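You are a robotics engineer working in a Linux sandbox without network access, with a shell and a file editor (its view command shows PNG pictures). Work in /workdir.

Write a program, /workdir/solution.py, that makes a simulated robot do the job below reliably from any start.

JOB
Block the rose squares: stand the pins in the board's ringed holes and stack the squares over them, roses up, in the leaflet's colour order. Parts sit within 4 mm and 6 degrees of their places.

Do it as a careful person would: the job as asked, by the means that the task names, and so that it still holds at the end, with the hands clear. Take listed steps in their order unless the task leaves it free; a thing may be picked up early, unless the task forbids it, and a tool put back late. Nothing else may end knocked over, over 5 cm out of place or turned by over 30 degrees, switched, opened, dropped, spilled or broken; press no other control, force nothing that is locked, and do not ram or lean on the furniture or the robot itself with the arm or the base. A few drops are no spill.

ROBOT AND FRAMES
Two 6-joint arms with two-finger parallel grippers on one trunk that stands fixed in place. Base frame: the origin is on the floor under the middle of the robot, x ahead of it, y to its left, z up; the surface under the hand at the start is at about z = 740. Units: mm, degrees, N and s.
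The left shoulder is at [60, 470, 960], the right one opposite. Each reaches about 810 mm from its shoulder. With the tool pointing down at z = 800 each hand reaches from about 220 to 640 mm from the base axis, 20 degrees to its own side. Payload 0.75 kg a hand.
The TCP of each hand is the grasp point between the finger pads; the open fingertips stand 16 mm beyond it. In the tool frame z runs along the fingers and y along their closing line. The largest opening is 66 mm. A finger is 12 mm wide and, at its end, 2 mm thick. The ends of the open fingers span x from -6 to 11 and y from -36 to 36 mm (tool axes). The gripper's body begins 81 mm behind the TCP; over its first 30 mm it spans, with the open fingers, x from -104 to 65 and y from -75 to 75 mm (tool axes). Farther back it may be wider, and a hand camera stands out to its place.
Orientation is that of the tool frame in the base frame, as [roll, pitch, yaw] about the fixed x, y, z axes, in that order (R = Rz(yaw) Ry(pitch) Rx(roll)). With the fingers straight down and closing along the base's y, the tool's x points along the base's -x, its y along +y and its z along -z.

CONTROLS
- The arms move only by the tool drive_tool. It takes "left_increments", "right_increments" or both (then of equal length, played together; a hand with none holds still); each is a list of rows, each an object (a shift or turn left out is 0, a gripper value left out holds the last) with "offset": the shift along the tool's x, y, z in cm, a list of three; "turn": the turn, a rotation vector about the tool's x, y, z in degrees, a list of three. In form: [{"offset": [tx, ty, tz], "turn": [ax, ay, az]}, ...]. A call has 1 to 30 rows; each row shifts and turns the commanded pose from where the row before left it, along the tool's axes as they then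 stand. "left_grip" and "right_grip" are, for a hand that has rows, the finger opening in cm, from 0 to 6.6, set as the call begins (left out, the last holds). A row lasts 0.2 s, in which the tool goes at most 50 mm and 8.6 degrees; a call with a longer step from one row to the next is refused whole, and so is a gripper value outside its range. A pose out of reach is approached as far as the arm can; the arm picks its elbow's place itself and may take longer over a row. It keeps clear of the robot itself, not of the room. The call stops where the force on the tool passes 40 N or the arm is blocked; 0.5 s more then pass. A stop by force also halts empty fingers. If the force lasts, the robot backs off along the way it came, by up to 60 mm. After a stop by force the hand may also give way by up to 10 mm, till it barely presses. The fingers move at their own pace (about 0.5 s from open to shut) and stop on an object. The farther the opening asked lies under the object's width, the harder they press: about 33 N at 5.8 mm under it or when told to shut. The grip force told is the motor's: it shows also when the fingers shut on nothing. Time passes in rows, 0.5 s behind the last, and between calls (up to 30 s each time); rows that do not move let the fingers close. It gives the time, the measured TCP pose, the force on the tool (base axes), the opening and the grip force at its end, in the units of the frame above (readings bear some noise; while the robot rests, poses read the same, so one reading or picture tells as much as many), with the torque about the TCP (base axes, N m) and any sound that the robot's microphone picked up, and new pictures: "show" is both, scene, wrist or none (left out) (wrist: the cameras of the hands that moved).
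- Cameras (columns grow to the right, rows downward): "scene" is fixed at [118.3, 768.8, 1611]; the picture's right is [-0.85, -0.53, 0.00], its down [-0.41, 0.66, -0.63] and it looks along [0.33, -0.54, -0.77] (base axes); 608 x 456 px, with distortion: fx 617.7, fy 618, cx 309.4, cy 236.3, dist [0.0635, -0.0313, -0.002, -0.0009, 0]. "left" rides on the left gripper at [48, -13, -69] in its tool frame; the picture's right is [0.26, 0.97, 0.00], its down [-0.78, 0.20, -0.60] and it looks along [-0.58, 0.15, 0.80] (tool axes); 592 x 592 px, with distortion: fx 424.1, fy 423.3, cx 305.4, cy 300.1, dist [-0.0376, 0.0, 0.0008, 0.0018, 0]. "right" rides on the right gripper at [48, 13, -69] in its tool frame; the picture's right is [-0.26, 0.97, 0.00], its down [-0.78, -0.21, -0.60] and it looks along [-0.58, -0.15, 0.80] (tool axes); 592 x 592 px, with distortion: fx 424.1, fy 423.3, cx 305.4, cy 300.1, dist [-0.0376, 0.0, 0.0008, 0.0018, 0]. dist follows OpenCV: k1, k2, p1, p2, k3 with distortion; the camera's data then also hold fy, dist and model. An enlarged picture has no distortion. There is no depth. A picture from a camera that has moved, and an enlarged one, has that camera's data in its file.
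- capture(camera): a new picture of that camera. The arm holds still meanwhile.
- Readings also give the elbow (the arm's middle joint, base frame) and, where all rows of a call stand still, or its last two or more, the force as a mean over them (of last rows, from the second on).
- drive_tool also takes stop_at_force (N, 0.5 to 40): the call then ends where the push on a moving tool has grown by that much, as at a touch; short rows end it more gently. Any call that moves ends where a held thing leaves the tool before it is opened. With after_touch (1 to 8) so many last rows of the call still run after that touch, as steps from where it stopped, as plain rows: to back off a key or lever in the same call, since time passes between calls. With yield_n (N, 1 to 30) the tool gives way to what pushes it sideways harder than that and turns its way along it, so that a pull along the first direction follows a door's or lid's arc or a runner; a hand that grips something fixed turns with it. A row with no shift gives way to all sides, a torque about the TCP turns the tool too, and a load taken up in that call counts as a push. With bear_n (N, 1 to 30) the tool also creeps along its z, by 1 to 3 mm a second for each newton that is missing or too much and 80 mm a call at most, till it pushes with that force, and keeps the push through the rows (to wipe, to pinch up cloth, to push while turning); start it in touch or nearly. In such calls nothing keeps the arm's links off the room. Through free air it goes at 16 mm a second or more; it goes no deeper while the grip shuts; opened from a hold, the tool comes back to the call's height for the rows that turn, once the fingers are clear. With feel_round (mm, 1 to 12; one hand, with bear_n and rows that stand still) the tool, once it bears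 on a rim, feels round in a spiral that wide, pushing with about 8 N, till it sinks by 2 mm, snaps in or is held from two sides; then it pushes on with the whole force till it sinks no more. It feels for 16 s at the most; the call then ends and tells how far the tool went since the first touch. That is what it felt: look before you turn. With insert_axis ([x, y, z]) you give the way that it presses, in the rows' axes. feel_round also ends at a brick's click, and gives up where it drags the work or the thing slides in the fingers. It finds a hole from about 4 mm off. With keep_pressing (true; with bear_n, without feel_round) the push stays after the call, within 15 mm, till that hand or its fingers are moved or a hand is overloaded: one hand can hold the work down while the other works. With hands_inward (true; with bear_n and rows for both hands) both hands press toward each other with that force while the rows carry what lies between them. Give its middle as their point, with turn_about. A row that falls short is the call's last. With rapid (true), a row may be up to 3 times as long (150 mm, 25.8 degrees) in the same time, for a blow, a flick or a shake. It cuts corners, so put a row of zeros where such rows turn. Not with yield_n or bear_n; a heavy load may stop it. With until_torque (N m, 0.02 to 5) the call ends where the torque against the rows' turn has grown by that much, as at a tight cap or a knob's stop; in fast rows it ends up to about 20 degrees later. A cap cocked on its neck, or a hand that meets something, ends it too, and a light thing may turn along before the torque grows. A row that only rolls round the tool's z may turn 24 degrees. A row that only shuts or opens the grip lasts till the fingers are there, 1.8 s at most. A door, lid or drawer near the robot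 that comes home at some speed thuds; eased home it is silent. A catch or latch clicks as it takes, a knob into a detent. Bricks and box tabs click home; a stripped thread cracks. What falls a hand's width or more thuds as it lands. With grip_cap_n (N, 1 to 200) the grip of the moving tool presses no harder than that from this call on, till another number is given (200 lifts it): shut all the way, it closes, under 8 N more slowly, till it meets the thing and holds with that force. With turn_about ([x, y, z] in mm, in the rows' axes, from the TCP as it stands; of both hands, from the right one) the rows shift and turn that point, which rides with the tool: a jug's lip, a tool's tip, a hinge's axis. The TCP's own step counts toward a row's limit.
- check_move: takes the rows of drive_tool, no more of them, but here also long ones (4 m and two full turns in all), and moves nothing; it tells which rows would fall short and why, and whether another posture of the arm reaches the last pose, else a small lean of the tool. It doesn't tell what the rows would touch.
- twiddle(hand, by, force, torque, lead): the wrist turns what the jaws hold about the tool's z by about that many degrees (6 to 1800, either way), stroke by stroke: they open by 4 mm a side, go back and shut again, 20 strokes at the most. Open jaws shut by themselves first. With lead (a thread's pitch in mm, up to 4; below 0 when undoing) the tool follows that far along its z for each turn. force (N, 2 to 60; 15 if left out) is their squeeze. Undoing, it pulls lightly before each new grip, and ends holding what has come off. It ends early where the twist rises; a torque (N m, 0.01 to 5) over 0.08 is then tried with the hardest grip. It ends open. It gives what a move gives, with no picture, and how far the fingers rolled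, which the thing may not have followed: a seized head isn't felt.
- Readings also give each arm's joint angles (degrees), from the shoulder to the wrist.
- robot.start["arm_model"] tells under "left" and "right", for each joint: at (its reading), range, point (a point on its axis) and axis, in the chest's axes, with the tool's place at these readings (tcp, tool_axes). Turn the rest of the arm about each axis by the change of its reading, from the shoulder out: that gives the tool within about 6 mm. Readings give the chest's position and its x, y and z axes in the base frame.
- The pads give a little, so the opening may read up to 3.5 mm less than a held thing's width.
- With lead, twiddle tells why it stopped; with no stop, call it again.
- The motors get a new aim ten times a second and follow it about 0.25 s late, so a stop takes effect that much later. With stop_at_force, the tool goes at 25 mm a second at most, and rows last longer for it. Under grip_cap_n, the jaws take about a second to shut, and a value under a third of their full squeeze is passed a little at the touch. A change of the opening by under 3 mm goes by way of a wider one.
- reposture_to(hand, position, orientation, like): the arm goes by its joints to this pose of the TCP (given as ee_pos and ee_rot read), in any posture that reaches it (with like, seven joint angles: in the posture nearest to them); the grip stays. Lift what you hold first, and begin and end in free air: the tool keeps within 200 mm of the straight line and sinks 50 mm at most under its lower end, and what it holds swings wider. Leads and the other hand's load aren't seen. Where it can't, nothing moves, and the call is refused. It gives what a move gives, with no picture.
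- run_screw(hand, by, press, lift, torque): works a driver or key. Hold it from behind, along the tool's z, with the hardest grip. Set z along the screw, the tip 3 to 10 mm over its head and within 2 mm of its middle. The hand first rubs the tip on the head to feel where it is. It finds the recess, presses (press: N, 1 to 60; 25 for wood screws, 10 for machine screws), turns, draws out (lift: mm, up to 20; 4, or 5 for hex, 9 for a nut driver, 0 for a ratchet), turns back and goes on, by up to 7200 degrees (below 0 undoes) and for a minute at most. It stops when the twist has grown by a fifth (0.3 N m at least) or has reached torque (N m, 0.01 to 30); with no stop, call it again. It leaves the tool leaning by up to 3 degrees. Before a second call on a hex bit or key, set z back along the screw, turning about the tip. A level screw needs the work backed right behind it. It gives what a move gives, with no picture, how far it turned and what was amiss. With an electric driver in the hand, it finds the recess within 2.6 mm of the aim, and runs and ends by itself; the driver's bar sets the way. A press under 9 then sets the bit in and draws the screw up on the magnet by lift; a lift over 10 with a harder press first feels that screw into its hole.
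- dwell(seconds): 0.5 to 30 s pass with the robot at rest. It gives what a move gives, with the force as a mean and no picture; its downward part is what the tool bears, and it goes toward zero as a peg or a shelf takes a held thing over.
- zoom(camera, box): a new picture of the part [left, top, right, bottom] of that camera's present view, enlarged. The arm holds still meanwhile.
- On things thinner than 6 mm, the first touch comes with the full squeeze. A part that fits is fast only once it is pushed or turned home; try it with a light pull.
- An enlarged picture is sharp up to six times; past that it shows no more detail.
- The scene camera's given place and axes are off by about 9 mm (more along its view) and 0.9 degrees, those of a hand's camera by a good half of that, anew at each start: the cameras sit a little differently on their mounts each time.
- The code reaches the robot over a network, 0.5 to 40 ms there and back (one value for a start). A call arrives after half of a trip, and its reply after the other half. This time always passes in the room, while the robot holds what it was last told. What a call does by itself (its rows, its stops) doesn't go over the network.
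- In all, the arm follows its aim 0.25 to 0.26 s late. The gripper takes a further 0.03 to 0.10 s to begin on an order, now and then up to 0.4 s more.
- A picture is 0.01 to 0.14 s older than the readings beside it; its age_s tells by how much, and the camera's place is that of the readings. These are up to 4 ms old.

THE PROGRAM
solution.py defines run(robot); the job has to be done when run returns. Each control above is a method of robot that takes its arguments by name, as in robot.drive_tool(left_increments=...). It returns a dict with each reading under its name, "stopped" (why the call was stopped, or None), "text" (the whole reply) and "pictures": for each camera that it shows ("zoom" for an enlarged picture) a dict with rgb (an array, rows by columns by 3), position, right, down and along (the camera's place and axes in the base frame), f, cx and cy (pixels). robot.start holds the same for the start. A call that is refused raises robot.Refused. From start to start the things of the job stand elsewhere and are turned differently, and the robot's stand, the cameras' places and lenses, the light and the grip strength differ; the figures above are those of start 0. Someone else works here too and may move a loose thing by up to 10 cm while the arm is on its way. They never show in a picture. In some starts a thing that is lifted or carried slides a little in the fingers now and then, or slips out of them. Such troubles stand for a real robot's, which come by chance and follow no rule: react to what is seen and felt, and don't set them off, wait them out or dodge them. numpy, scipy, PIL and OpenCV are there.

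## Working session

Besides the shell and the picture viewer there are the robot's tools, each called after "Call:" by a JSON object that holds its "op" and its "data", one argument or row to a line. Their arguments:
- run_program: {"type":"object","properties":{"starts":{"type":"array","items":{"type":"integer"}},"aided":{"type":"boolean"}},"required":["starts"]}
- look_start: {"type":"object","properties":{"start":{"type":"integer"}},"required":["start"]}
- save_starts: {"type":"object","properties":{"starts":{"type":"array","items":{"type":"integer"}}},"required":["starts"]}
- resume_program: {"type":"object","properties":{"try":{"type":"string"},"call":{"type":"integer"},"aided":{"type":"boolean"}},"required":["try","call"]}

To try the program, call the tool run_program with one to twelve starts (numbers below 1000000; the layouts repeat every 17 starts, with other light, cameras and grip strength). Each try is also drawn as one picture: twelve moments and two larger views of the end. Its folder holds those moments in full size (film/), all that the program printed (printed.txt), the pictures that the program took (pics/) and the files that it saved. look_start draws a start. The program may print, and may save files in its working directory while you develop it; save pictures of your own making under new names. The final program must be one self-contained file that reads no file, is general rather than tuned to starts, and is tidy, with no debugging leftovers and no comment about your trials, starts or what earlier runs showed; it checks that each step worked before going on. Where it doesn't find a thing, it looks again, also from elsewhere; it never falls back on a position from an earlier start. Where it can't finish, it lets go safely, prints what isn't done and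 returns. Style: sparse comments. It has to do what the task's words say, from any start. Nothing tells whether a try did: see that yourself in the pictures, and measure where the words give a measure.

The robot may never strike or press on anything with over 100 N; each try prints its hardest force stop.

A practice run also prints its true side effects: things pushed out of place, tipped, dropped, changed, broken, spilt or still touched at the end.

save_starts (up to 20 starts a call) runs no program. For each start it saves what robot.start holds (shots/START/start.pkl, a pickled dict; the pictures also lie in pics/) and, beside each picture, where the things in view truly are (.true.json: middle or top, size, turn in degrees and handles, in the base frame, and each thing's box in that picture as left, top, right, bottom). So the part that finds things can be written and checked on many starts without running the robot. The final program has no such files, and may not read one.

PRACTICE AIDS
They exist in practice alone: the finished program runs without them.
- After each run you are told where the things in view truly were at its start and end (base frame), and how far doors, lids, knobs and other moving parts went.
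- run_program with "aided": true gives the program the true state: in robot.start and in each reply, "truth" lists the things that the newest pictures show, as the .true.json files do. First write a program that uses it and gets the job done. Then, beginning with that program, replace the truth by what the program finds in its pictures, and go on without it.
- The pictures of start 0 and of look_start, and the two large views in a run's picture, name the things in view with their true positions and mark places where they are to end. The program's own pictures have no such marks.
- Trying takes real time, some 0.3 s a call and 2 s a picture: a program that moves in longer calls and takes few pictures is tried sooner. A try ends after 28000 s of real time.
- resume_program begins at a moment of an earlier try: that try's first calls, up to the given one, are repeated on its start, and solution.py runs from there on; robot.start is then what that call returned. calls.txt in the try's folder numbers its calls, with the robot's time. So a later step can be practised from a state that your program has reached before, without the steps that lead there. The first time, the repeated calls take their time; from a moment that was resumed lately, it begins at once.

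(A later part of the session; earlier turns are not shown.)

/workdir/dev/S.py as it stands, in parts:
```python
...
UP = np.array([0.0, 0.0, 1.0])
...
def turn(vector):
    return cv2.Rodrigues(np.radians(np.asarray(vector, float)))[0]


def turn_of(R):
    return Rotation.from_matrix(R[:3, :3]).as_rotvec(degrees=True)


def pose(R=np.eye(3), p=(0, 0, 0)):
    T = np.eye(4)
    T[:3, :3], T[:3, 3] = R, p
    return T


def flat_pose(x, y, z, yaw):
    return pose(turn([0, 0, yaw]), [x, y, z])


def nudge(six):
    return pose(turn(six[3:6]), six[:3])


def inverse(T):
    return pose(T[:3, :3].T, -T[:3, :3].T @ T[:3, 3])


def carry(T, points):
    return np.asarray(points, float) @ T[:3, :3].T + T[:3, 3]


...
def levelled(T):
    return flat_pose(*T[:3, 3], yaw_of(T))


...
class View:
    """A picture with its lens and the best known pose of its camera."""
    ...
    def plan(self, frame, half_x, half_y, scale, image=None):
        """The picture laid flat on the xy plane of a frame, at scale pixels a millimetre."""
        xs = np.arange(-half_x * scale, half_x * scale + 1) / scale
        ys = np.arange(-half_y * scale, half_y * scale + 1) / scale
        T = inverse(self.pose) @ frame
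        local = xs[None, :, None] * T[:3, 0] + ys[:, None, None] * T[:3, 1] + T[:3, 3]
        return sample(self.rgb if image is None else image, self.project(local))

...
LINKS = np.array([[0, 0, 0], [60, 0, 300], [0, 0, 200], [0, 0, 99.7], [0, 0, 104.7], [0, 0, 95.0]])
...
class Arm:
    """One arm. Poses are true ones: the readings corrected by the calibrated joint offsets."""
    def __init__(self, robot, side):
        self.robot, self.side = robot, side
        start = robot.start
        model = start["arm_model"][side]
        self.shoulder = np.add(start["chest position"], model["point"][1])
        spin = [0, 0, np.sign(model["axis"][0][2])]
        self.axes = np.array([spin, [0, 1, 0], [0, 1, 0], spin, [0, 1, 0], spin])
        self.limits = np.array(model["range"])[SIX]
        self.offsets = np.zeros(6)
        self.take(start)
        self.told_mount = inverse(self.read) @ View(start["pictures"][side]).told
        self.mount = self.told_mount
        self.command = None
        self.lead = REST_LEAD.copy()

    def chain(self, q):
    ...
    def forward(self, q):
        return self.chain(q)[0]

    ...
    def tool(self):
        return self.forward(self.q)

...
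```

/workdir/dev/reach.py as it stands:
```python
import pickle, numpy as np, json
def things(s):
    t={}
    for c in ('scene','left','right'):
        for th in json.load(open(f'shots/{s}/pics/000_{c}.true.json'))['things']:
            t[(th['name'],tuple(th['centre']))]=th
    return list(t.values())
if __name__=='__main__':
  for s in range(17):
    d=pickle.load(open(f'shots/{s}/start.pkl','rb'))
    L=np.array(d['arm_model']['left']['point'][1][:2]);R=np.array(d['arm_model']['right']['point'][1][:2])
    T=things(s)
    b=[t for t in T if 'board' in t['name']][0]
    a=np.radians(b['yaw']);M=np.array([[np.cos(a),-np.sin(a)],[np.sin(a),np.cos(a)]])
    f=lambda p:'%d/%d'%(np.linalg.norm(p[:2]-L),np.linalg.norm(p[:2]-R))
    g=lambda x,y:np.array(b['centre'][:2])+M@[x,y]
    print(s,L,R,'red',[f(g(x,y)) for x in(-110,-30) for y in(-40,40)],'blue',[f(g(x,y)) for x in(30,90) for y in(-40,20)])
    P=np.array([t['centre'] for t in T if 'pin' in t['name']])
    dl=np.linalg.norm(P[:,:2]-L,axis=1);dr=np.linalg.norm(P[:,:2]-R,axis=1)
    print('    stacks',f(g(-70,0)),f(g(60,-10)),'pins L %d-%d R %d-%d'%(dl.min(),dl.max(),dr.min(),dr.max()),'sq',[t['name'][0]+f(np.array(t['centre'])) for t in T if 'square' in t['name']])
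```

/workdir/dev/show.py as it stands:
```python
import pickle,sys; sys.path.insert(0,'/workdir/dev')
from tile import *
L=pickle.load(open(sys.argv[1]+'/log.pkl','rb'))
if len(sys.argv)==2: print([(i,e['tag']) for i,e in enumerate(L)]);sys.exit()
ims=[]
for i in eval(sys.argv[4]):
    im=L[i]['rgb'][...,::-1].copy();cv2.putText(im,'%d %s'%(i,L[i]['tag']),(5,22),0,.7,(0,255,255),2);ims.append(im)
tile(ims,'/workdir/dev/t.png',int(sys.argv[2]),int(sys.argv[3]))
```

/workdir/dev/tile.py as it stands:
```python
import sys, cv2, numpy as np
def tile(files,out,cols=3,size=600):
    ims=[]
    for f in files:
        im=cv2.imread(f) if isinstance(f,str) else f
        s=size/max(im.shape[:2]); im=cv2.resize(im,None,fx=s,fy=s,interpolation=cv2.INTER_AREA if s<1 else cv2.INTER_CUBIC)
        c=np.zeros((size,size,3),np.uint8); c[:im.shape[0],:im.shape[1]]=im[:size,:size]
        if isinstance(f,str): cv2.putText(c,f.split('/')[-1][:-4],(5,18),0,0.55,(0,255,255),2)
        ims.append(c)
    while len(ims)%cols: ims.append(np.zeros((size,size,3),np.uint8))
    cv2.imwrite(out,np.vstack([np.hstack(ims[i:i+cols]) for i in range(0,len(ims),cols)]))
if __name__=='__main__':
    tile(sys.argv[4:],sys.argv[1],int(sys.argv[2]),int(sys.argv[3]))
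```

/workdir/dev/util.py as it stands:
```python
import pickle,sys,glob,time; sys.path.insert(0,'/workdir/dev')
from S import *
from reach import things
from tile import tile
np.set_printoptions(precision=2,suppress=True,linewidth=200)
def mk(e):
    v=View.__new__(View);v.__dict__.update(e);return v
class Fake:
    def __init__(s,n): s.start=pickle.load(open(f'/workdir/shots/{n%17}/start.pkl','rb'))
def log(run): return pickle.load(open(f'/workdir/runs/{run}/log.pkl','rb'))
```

```bash
cd /workdir && cat > dev/a7.py <<'E'
from util import *
import S as M
def levers(arm,q,com=110):
    T,ax,pt=arm.chain(q);c=T[:3,3]-com*T[:3,2]
    return np.array([np.cross(c-p,-UP)@a for a,p in zip(ax,pt)])/100
L0=M.LINKS.copy()
def fit(arm,O,use):
    B0=levelled(O[0]['found'][0]);
    C=[inverse(mk(e).pose)@e['found'][0] for e in O]
    sp=np.r_[0.3,3,3,5,5,5,10,10,10,1,1,1,50,50,50,10,[3,3] if 'tilt' in use else [1e-4]*2,[2]*6 if 'sag' in use else [1e-4]*6,[10]*4 if 'link' in use else [1e-4]*4,[.05]*6 if 'gain' in use else [1e-6]*6]
    def f(x):
        M.LINKS[:]=L0;M.LINKS[1,2]+=x[24];M.LINKS[1,0]+=x[25];M.LINKS[2,2]+=x[26];M.LINKS[4,2]+=x[27]
        mount=arm.told_mount@nudge(x[6:12]);B=B0@nudge([*x[12:15],x[16],x[17],x[15]]);o=[.1*x/sp]
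        for e,c in zip(O,C):
            q=e['q_read']+x[:6]+x[18:24]*(levers(arm,e['q_read'])-[0,4,2,0,0,0])+x[28:34]*(e['q_read']-O[0]['q_read'])
            d=inverse(B)@arm.forward(q)@mount@c;o+=[d[:3,3],2*turn_of(d)]
        return np.concatenate(o)
    r=least_squares(f,np.zeros(34),x_scale=sp);M.LINKS[:]=L0;x=r.x
    print('  ',use,'rms %.2f'%np.sqrt(np.mean(r.fun[34:]**2)),'off',x[:6],'mount',x[6:12],'B',(B0[:3,3]+B0[:3,:3]@x[12:15]).round(0),*[{'tilt':x[16:18],'sag':x[18:24],'link':x[24:28],'gain':x[28:34]*100}[u] for u in use])
for run in('010_start9','010_start26','010_start43'):
    D=log(run);arm=Arm(Fake(9),'left');arm.told_mount=D['tm'];O=D['out'][:20];print(run)
    for use in([],['tilt'],['sag'],['link'],['gain']): fit(arm,O,use)
E
python3 dev/a7.py
```

```text
010_start9
   [] rms 0.83 off [-0.   -0.33  0.75  4.7   0.16  1.43] mount [ 7.65 -0.47  8.52 -0.21 -0.04 -0.18] B [473. 134. 763.]
   ['tilt'] rms 0.77 off [-0.01  3.79  0.3   4.79  0.14  1.34] mount [ 7.23  0.3   8.11  0.07  0.05 -0.11] B [463. 141. 729.] [-3.22  2.29]
   ['sag'] rms 0.77 off [-0.   -2.42  2.34  4.52  0.48  1.36] mount [ 7.89 -1.87 10.94 -0.32 -0.1  -0.23] B [467. 139. 767.] [ 0.    0.41 -0.04  2.84  0.24  0.  ]
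   ['link'] rms 0.75 off [-0.   -0.17  0.45  4.78  0.26  1.3 ] mount [ 7.02  2.53  3.89 -0.21  0.   -0.14] B [465. 139. 766.] [-4.88 -2.27 -6.31  1.6 ]
   ['gain'] rms 0.67 off [-0.01 -0.28  0.4   4.67  0.39  1.22] mount [ 6.84 -1.74 10.25 -0.33  0.   -0.13] B [473. 133. 763.] [-3.38 -0.78 -1.   -4.17 -1.09 -1.04]
010_start26
   [] rms 0.15 off [-0.01 -0.1  -0.    4.47  0.4   2.41] mount [ -0.04   3.47 -13.59   0.73   0.06  -0.07] B [477. 133. 765.]
   ['tilt'] rms 0.14 off [-0.01  0.6  -0.09  4.43  0.39  2.39] mount [ -0.33   3.54 -13.61   0.77   0.12  -0.02] B [476. 134. 759.] [-0.46  0.48]
   ['sag'] rms 0.15 off [-0.01 -0.3   0.15  4.45  0.4   2.4 ] mount [  0.     2.98 -12.95   0.72   0.06  -0.08] B [476. 133. 765.] [0.   0.04 0.01 0.32 0.12 0.  ]
   ['link'] rms 0.14 off [-0.01 -0.07 -0.04  4.48  0.4   2.38] mount [-0.21 -0.17 -8.7   0.74  0.07 -0.06] B [476. 134. 765.] [-1.23 -0.32 -0.84 -6.88]
   ['gain'] rms 0.13 off [-0.01  0.02 -0.18  4.47  0.42  2.37] mount [ -0.22   3.02 -13.04   0.72   0.07  -0.06] B [477. 132. 765.] [-0.59 -0.33 -0.27 -0.63 -0.36 -0.16]
010_start43
   [] rms 0.20 off [-0.   -0.13  0.22  4.42  0.28  2.33] mount [ 2.93 -1.94  8.89 -0.22  0.   -0.15] B [476. 133. 764.]
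   ['tilt'] rms 0.16 off [-0.    0.91  0.08  4.36  0.26  2.3 ] mount [ 2.51 -1.82  8.84 -0.17  0.1  -0.07] B [474. 135. 755.] [-0.68  0.72]
   ['sag'] rms 0.18 off [-0.   -0.78  0.71  4.39  0.39  2.32] mount [ 3.02 -2.2   9.37 -0.22 -0.01 -0.16] B [474. 135. 765.] [ 0.    0.13 -0.05  0.54  0.09 -0.  ]
   ['link'] rms 0.18 off [-0.   -0.08  0.11  4.44  0.33  2.31] mount [ 2.83  0.71  5.14 -0.22  0.01 -0.14] B [474. 135. 765.] [-0.78 -0.57 -1.51  3.7 ]
   ['gain'] rms 0.16 off [-0.   -0.42  0.38  4.41  0.36  2.3 ] mount [ 2.83 -2.36  9.43 -0.23  0.01 -0.14] B [475. 134. 764.] [-0.54  0.07 -0.27 -0.85 -0.33 -0.18]
```

```bash
cd /workdir && cat > dev/a8.py <<'E'
from util import *
import S as M
def fk(arm,q,E):
    T=pose(p=arm.shoulder)
    for ax,l,a,e in zip(arm.axes,M.LINKS,q,E): T=T@e@pose(turn(ax*a))@pose(p=l)
    return T
def fit(arm,O,js,verbose=False):
    B0=levelled(O[0]['found'][0]);C=[inverse(mk(e).pose)@e['found'][0] for e in O]
    sp=np.r_[0.3,3,3,5,5,5,10,10,10,1,1,1,50,50,50,10,np.concatenate([[5,5,5,2,2,2] if j in js else [1e-4]*6 for j in range(6)])]
    def f(x):
        mount=arm.told_mount@nudge(x[6:12]);B=B0@nudge([*x[12:15],0,0,x[15]]);o=[.1*x/sp];E=[nudge(e) for e in x[16:].reshape(6,6)]
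        for e,c in zip(O,C):
            d=inverse(B)@fk(arm,e['q_read']+x[:6],E)@mount@c;o+=[d[:3,3],2*turn_of(d)]
        return np.concatenate(o)
    r=least_squares(f,np.zeros(52),x_scale=sp,max_nfev=12);x=r.x
    print('  ',js,'rms %.2f'%np.sqrt(np.mean(r.fun[52:]**2)),'off',x[:6],*[x[16+6*j:22+6*j] for j in js[:2]])
    if verbose:
        for e,d in zip(O,r.fun[52:].reshape(-1,6)): print(d*[1,1,1,.5,.5,.5],e['q_read'].round(0),len(e['found'][1]))
for run in('010_start9',):
    D=log(run);arm=Arm(Fake(9),'left');arm.told_mount=D['tm'];O=D['out'][:20];print(run)
    fit(arm,O,[],True)
    for js in([1],[3],[4],[5],[0,1,2,3,4,5]): fit(arm,O,js)
E
python3 dev/a8.py
```

```text
010_start9
   [] rms 0.83 off [-0.   -0.33  0.75  4.7   0.16  1.42]
[ 0.14  0.43 -0.17 -0.12 -0.06 -0.17] [38. 17. 83. -0. 78.  1.] 77
[ 0.23  1.04 -0.08  0.11 -0.13 -0.29] [ 32.  22.  89.  -1.  63. -37.] 72
[-0.   -0.66  0.18  0.05  0.07  0.36] [42. 23. 89. -8. 62. 35.] 69
[-1.42  0.09 -0.02  0.27  0.05  0.05] [ 34.  19. 106.  -6.  27.  -0.] 38
[ 0.06 -0.35  0.13 -0.09  0.24 -0.1 ] [41. 28. 84. -5. 54. -2.] 53
[-0.9  -0.72  0.45 -0.19  0.24  0.41] [40. 31. 76. -5. 70. 29.] 65
[-0.58  2.58  2.12  0.36  0.36  0.29] [ 40.  31.  71. -15.  70.  48.] 35
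[ 2.04 -1.91 -0.2  -0.32 -0.03 -0.48] [43. 33. 62. -5. 83. 22.] 73
[-1.37 -0.8  -0.03  0.03 -0.13 -0.09] [ 32.  17.  95.  -4.  61. -10.] 65
[ 0.77 -2.1   0.18  0.14 -0.05 -0.02] [ 44.   8. 106.  -9.  50.  14.] 78
[-2.54  2.69  0.06 -0.12  0.13  0.53] [ 34.  12.  94. -10.  56.  18.] 33
[ 2.71 -0.6  -2.35  0.04 -0.1  -0.43] [39. 22. 93. -6. 46.  3.] 53
[-0.95 -1.98  0.51 -0.09 -0.2  -0.15] [ 35.   9. 103.   5.  45. -24.] 57
[-0.48  0.24 -0.98 -0.26  0.29  0.09] [ 39.  22.  84.  -2.  64. -14.] 66
[ 0.64 -0.19 -0.18 -0.1   0.19  0.18] [41. 35. 62. -5. 80. 32.] 65
[ 0.94  0.45  0.17 -0.1  -0.04 -0.28] [ 40.  34.  63.  -4.  82. -18.] 62
[-0.31 -0.35 -0.39 -0.13 -0.14 -0.13] [ 36.  16.  91.  -1.  68. -49.] 75
[ 0.57  1.01 -0.66  0.12 -0.27  0.42] [ 39.  19.  97.   2.  49. -28.] 62
[ 0.56  1.28  1.01 -0.21  0.06 -0.22] [ 39.  24.  75.   2.  72. -45.] 47
[-0.1  -0.18  0.24 -0.02 -0.01  0.03] [37. 21. 91. -4. 58. -2.] 68
   [1] rms 0.74 off [-0.    0.06  0.06  4.89  0.21  1.45] [-19.77   1.04   0.08   0.18   0.04   0.16]
   [3] rms 0.76 off [-0.   -0.63  0.44  4.11 -1.1   1.34] [-3.23 -0.42 -5.84  0.05  2.   -0.65]
   [4] rms 0.76 off [-0.01 -0.72  1.61  4.05 -0.18  1.29] [-5.   -2.49 -5.59  0.06 -0.04 -0.65]
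   [5] rms 0.82 off [-0.01 -0.19  0.78  4.58  0.31  1.22] [ 1.88 -2.68  1.39  0.09 -0.49 -0.2 ]
   [0, 1, 2, 3, 4, 5] rms 0.67 off [-0.    0.08  0.22  3.91 -0.86  1.55] [ 0.27  0.03  0.06 -0.25 -0.06  0.18] [-13.88   1.86   0.08   0.99   0.04   0.19]
```

```bash
cd /workdir
python3 dev/show.py runs/008_start2 && python3 dev/show.py runs/008_start2 3 592 "[2,3,4,6,7,8]"
```

```text
[(0, 'shape'), (1, 'shape'), (2, 'above'), (3, 'pre'), (4, 'at'), (5, 'shut'), (6, 'lifted'), (7, 'hover'), (8, 'hoverz'), (9, 'obs'), (10, 'in'), (11, 'obs'), (12, 'obs'), (13, 'above'), (14, 'pre'), (15, 'at'), (16, 'shut'), (17, 'lifted'), (18, 'hover'), (19, 'hoverz'), (20, 'obs'), (21, 'in'), (22, 'obs')]
```

View /workdir/dev/t.png

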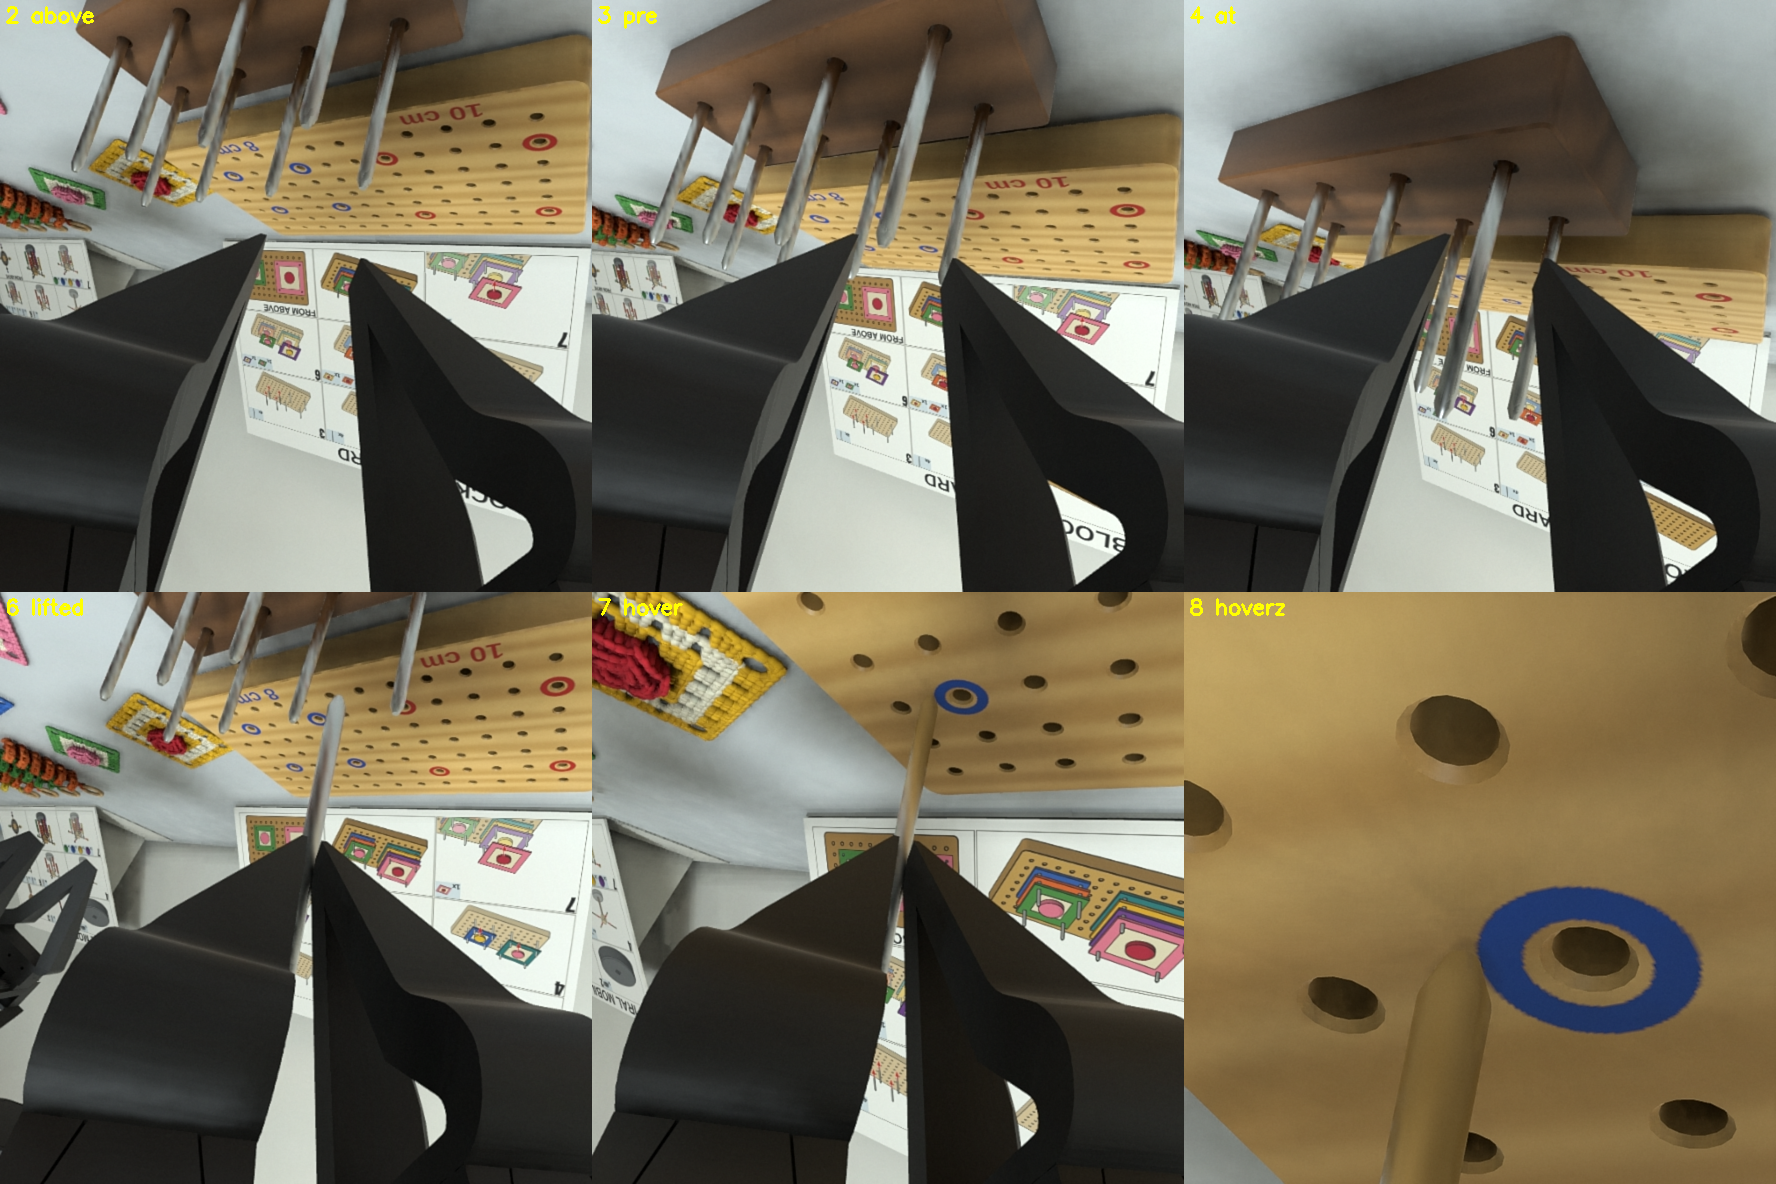

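```bash
cd /workdir && cat > dev/lay.py <<'E'
from util import *
ims=[]
for s in range(17):
    v=View(Fake(s).start['pictures']['scene']);fr=flat_pose(480,80,742,0)
    im=v.plan(fr,300,540,0.5)[...,::-1].copy()
    P=lambda x,y:(int((x-180)*.5),int((y+460)*.5))
    for c in((60,470),(60,-470)): cv2.circle(im,P(*c),int(690*.5),(0,255,255),1)
    for t in things(s):
        if 'pin' in t['name'] and 'block' not in t['name'].split()[-1]: cv2.circle(im,P(*t['centre'][:2]),2,(0,0,255),-1);continue
        c=carry(flat_pose(*t['centre'],t['yaw']),np.array([[1,1,0],[1,-1,0],[-1,-1,0],[-1,1,0]])*np.array(t['size'])/2)
        cv2.polylines(im,[np.array([P(*p[:2]) for p in c])],True,(255,0,255),1)
    im=np.ascontiguousarray(im.transpose(1,0,2)[::-1,::-1]);cv2.putText(im,str(s),(5,20),0,.7,(0,255,255),2);ims.append(im)
ims.append(ims[0]*0)
cv2.imwrite('dev/t.png',np.vstack([np.hstack(ims[i:i+3]) for i in range(0,18,3)]))
print(Fake(0).start['arm_model']['left']['range'],Fake(0).start['arm_model']['right']['range'])
print({(t['name'],tuple(t['size'])) for s in range(17) for t in things(s)})
E
python3 dev/lay.py
```

```text
[[-175.0, 175.0], [-104.0, 70.0], [0.0, 0.0], [2.0, 178.0], [-175.0, 175.0], [-105.0, 126.0], [-175.0, 175.0]] [[-175.0, 175.0], [-104.0, 70.0], [0.0, 0.0], [2.0, 178.0], [-175.0, 175.0], [-105.0, 126.0], [-175.0, 175.0]]
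{('small rose square', (80.0, 80.0, 15.0)), ('blocking pin', (5.0, 5.0, 85.0)), ('large rose square', (100.0, 100.0, 15.0)), ('blocking board', (260.0, 160.0, 25.0))}
```

View /workdir/dev/t.png

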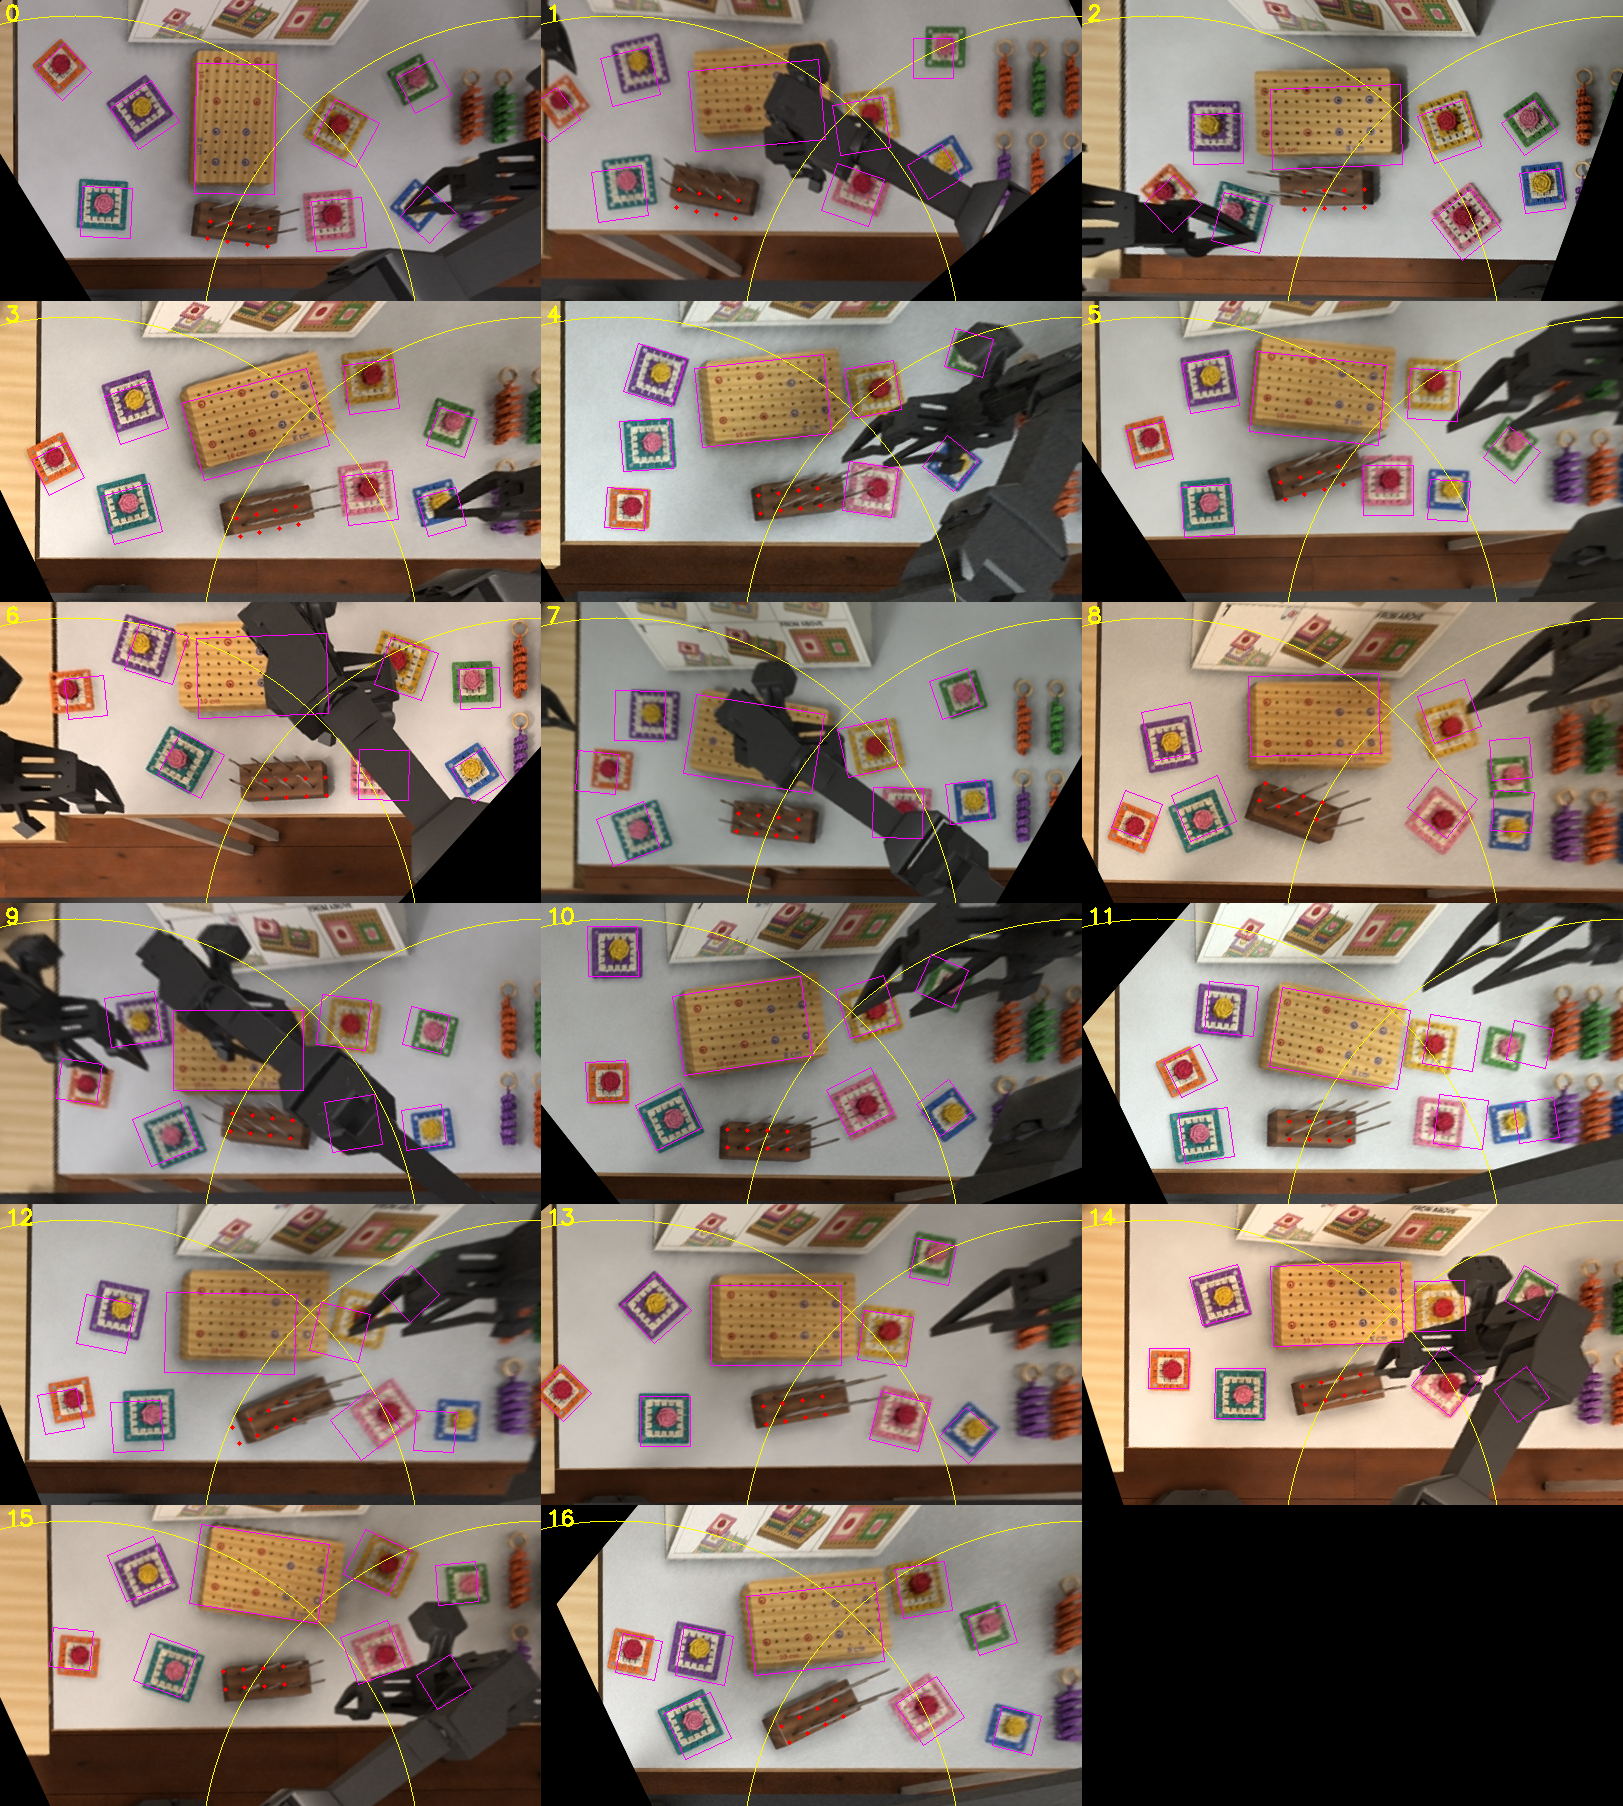

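```bash
cd /workdir && tail -c 900 runs/008_start2/printed.txt; python3 - <<'E'
import sys; sys.path.insert(0,'dev')
from util import *
import json
d=Fake(0).start; print(d.keys()); print(d['text'][-600:] if 'text' in d else '')
E
cat > dev/a9.py <<'E'
from util import *
L=log('009_start9')
e=L[9];v=mk(e);print(v.tool[:3,3])
ims=[]
for run,i in(('009_start9',9),('009_start13',9),('009_start9',18),('009_start13',18)):
    ims.append(log(run)[i]['rgb'][...,::-1])
a=cv2.resize(ims[0][0:230,330:592],None,fx=3.4,fy=3.4,interpolation=cv2.INTER_CUBIC)
tile([a]+ims[1:],'dev/t.png',2,800)
E
python3 dev/a9.py
```

```text
 85.0], 'yaw': -88.0, 'tilt': 1, 'foot_top_z': [746.0, 831.0]}, {'name': 'blocking pin', 'centre': [364.0, 135.0, 789.0], 'size': [5.0, 5.0, 85.0], 'yaw': -88.0, 'tilt': 2, 'foot_top_z': [746.0, 831.0]}, {'name': 'blocking pin', 'centre': [400.0, 136.0, 789.0], 'size': [5.0, 5.0, 85.0], 'yaw': -88.0, 'tilt': 2, 'foot_top_z': [746.0, 831.0]}, {'name': 'blocking pin', 'centre': [366.0, 95.0, 789.0], 'size': [5.0, 5.0, 85.0], 'yaw': -88.0, 'tilt': 2, 'foot_top_z': [746.0, 831.0]}, {'name': 'blocking pin', 'centre': [402.0, 96.0, 789.0], 'size': [5.0, 5.0, 85.0], 'yaw': -88.0, 'tilt': 2, 'foot_top_z': [746.0, 831.0]}, {'name': 'blocking pin', 'centre': [367.0, 55.0, 789.0], 'size': [5.0, 5.0, 85.0], 'yaw': -88.0, 'tilt': 2, 'foot_top_z': [746.0, 831.0]}, {'name': 'blocking pin', 'centre': [403.0, 56.0, 789.0], 'size': [5.0, 5.0, 85.0], 'yaw': -88.0, 'tilt': 2, 'foot_top_z': [746.0, 831.0]}]
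dict_keys(['stopped', 'text', 'time_s', 'left_ee_pos', 'left_ee_rot', 'left_ft_force', 'left_ft_torque', 'left_gripper_width', 'left_gripper_force', 'left_joint angles', 'left_elbow', 'right_ee_pos', 'right_ee_rot', 'right_ft_force', 'right_ft_torque', 'right_gripper_width', 'right_gripper_force', 'right_joint angles', 'right_elbow', 'chest position', 'chest axes', 'pictures', 'arm_model'])
t_force: [0.2, 0.2, 1.5]
left_ft_torque: [-0.06, -0.01, -0.01]
left_gripper_width: 65.9
left_gripper_force: 0.0
left_joint angles: [59.7, 9.8, 0.0, 72.6, 0.0, 98.3, 59.6]
left_elbow: [114.9, 375.1, 1245.1]
right_ee_pos: [282.6, -66.0, 1062.9]
right_ee_rot: [-179.3, -0.3, -179.9]
right_ft_force: [-0.2, 0.1, -0.3]
right_ft_torque: [-0.02, -0.01, 0.02]
right_gripper_width: 65.9
right_gripper_force: 0.1
right_joint angles: [61.2, 22.0, 0.0, 59.0, -0.1, 99.7, 61.1]
right_elbow: [141.0, -323.1, 1215.9]
chest position: [0.0, -0.0, 960.0]
chest axes: [[1.0, 0.0, 0.0], [0.0, 1.0, 0.0], [0.0, 0.0, 1.0]]
[432.02 378.6  897.75]
```

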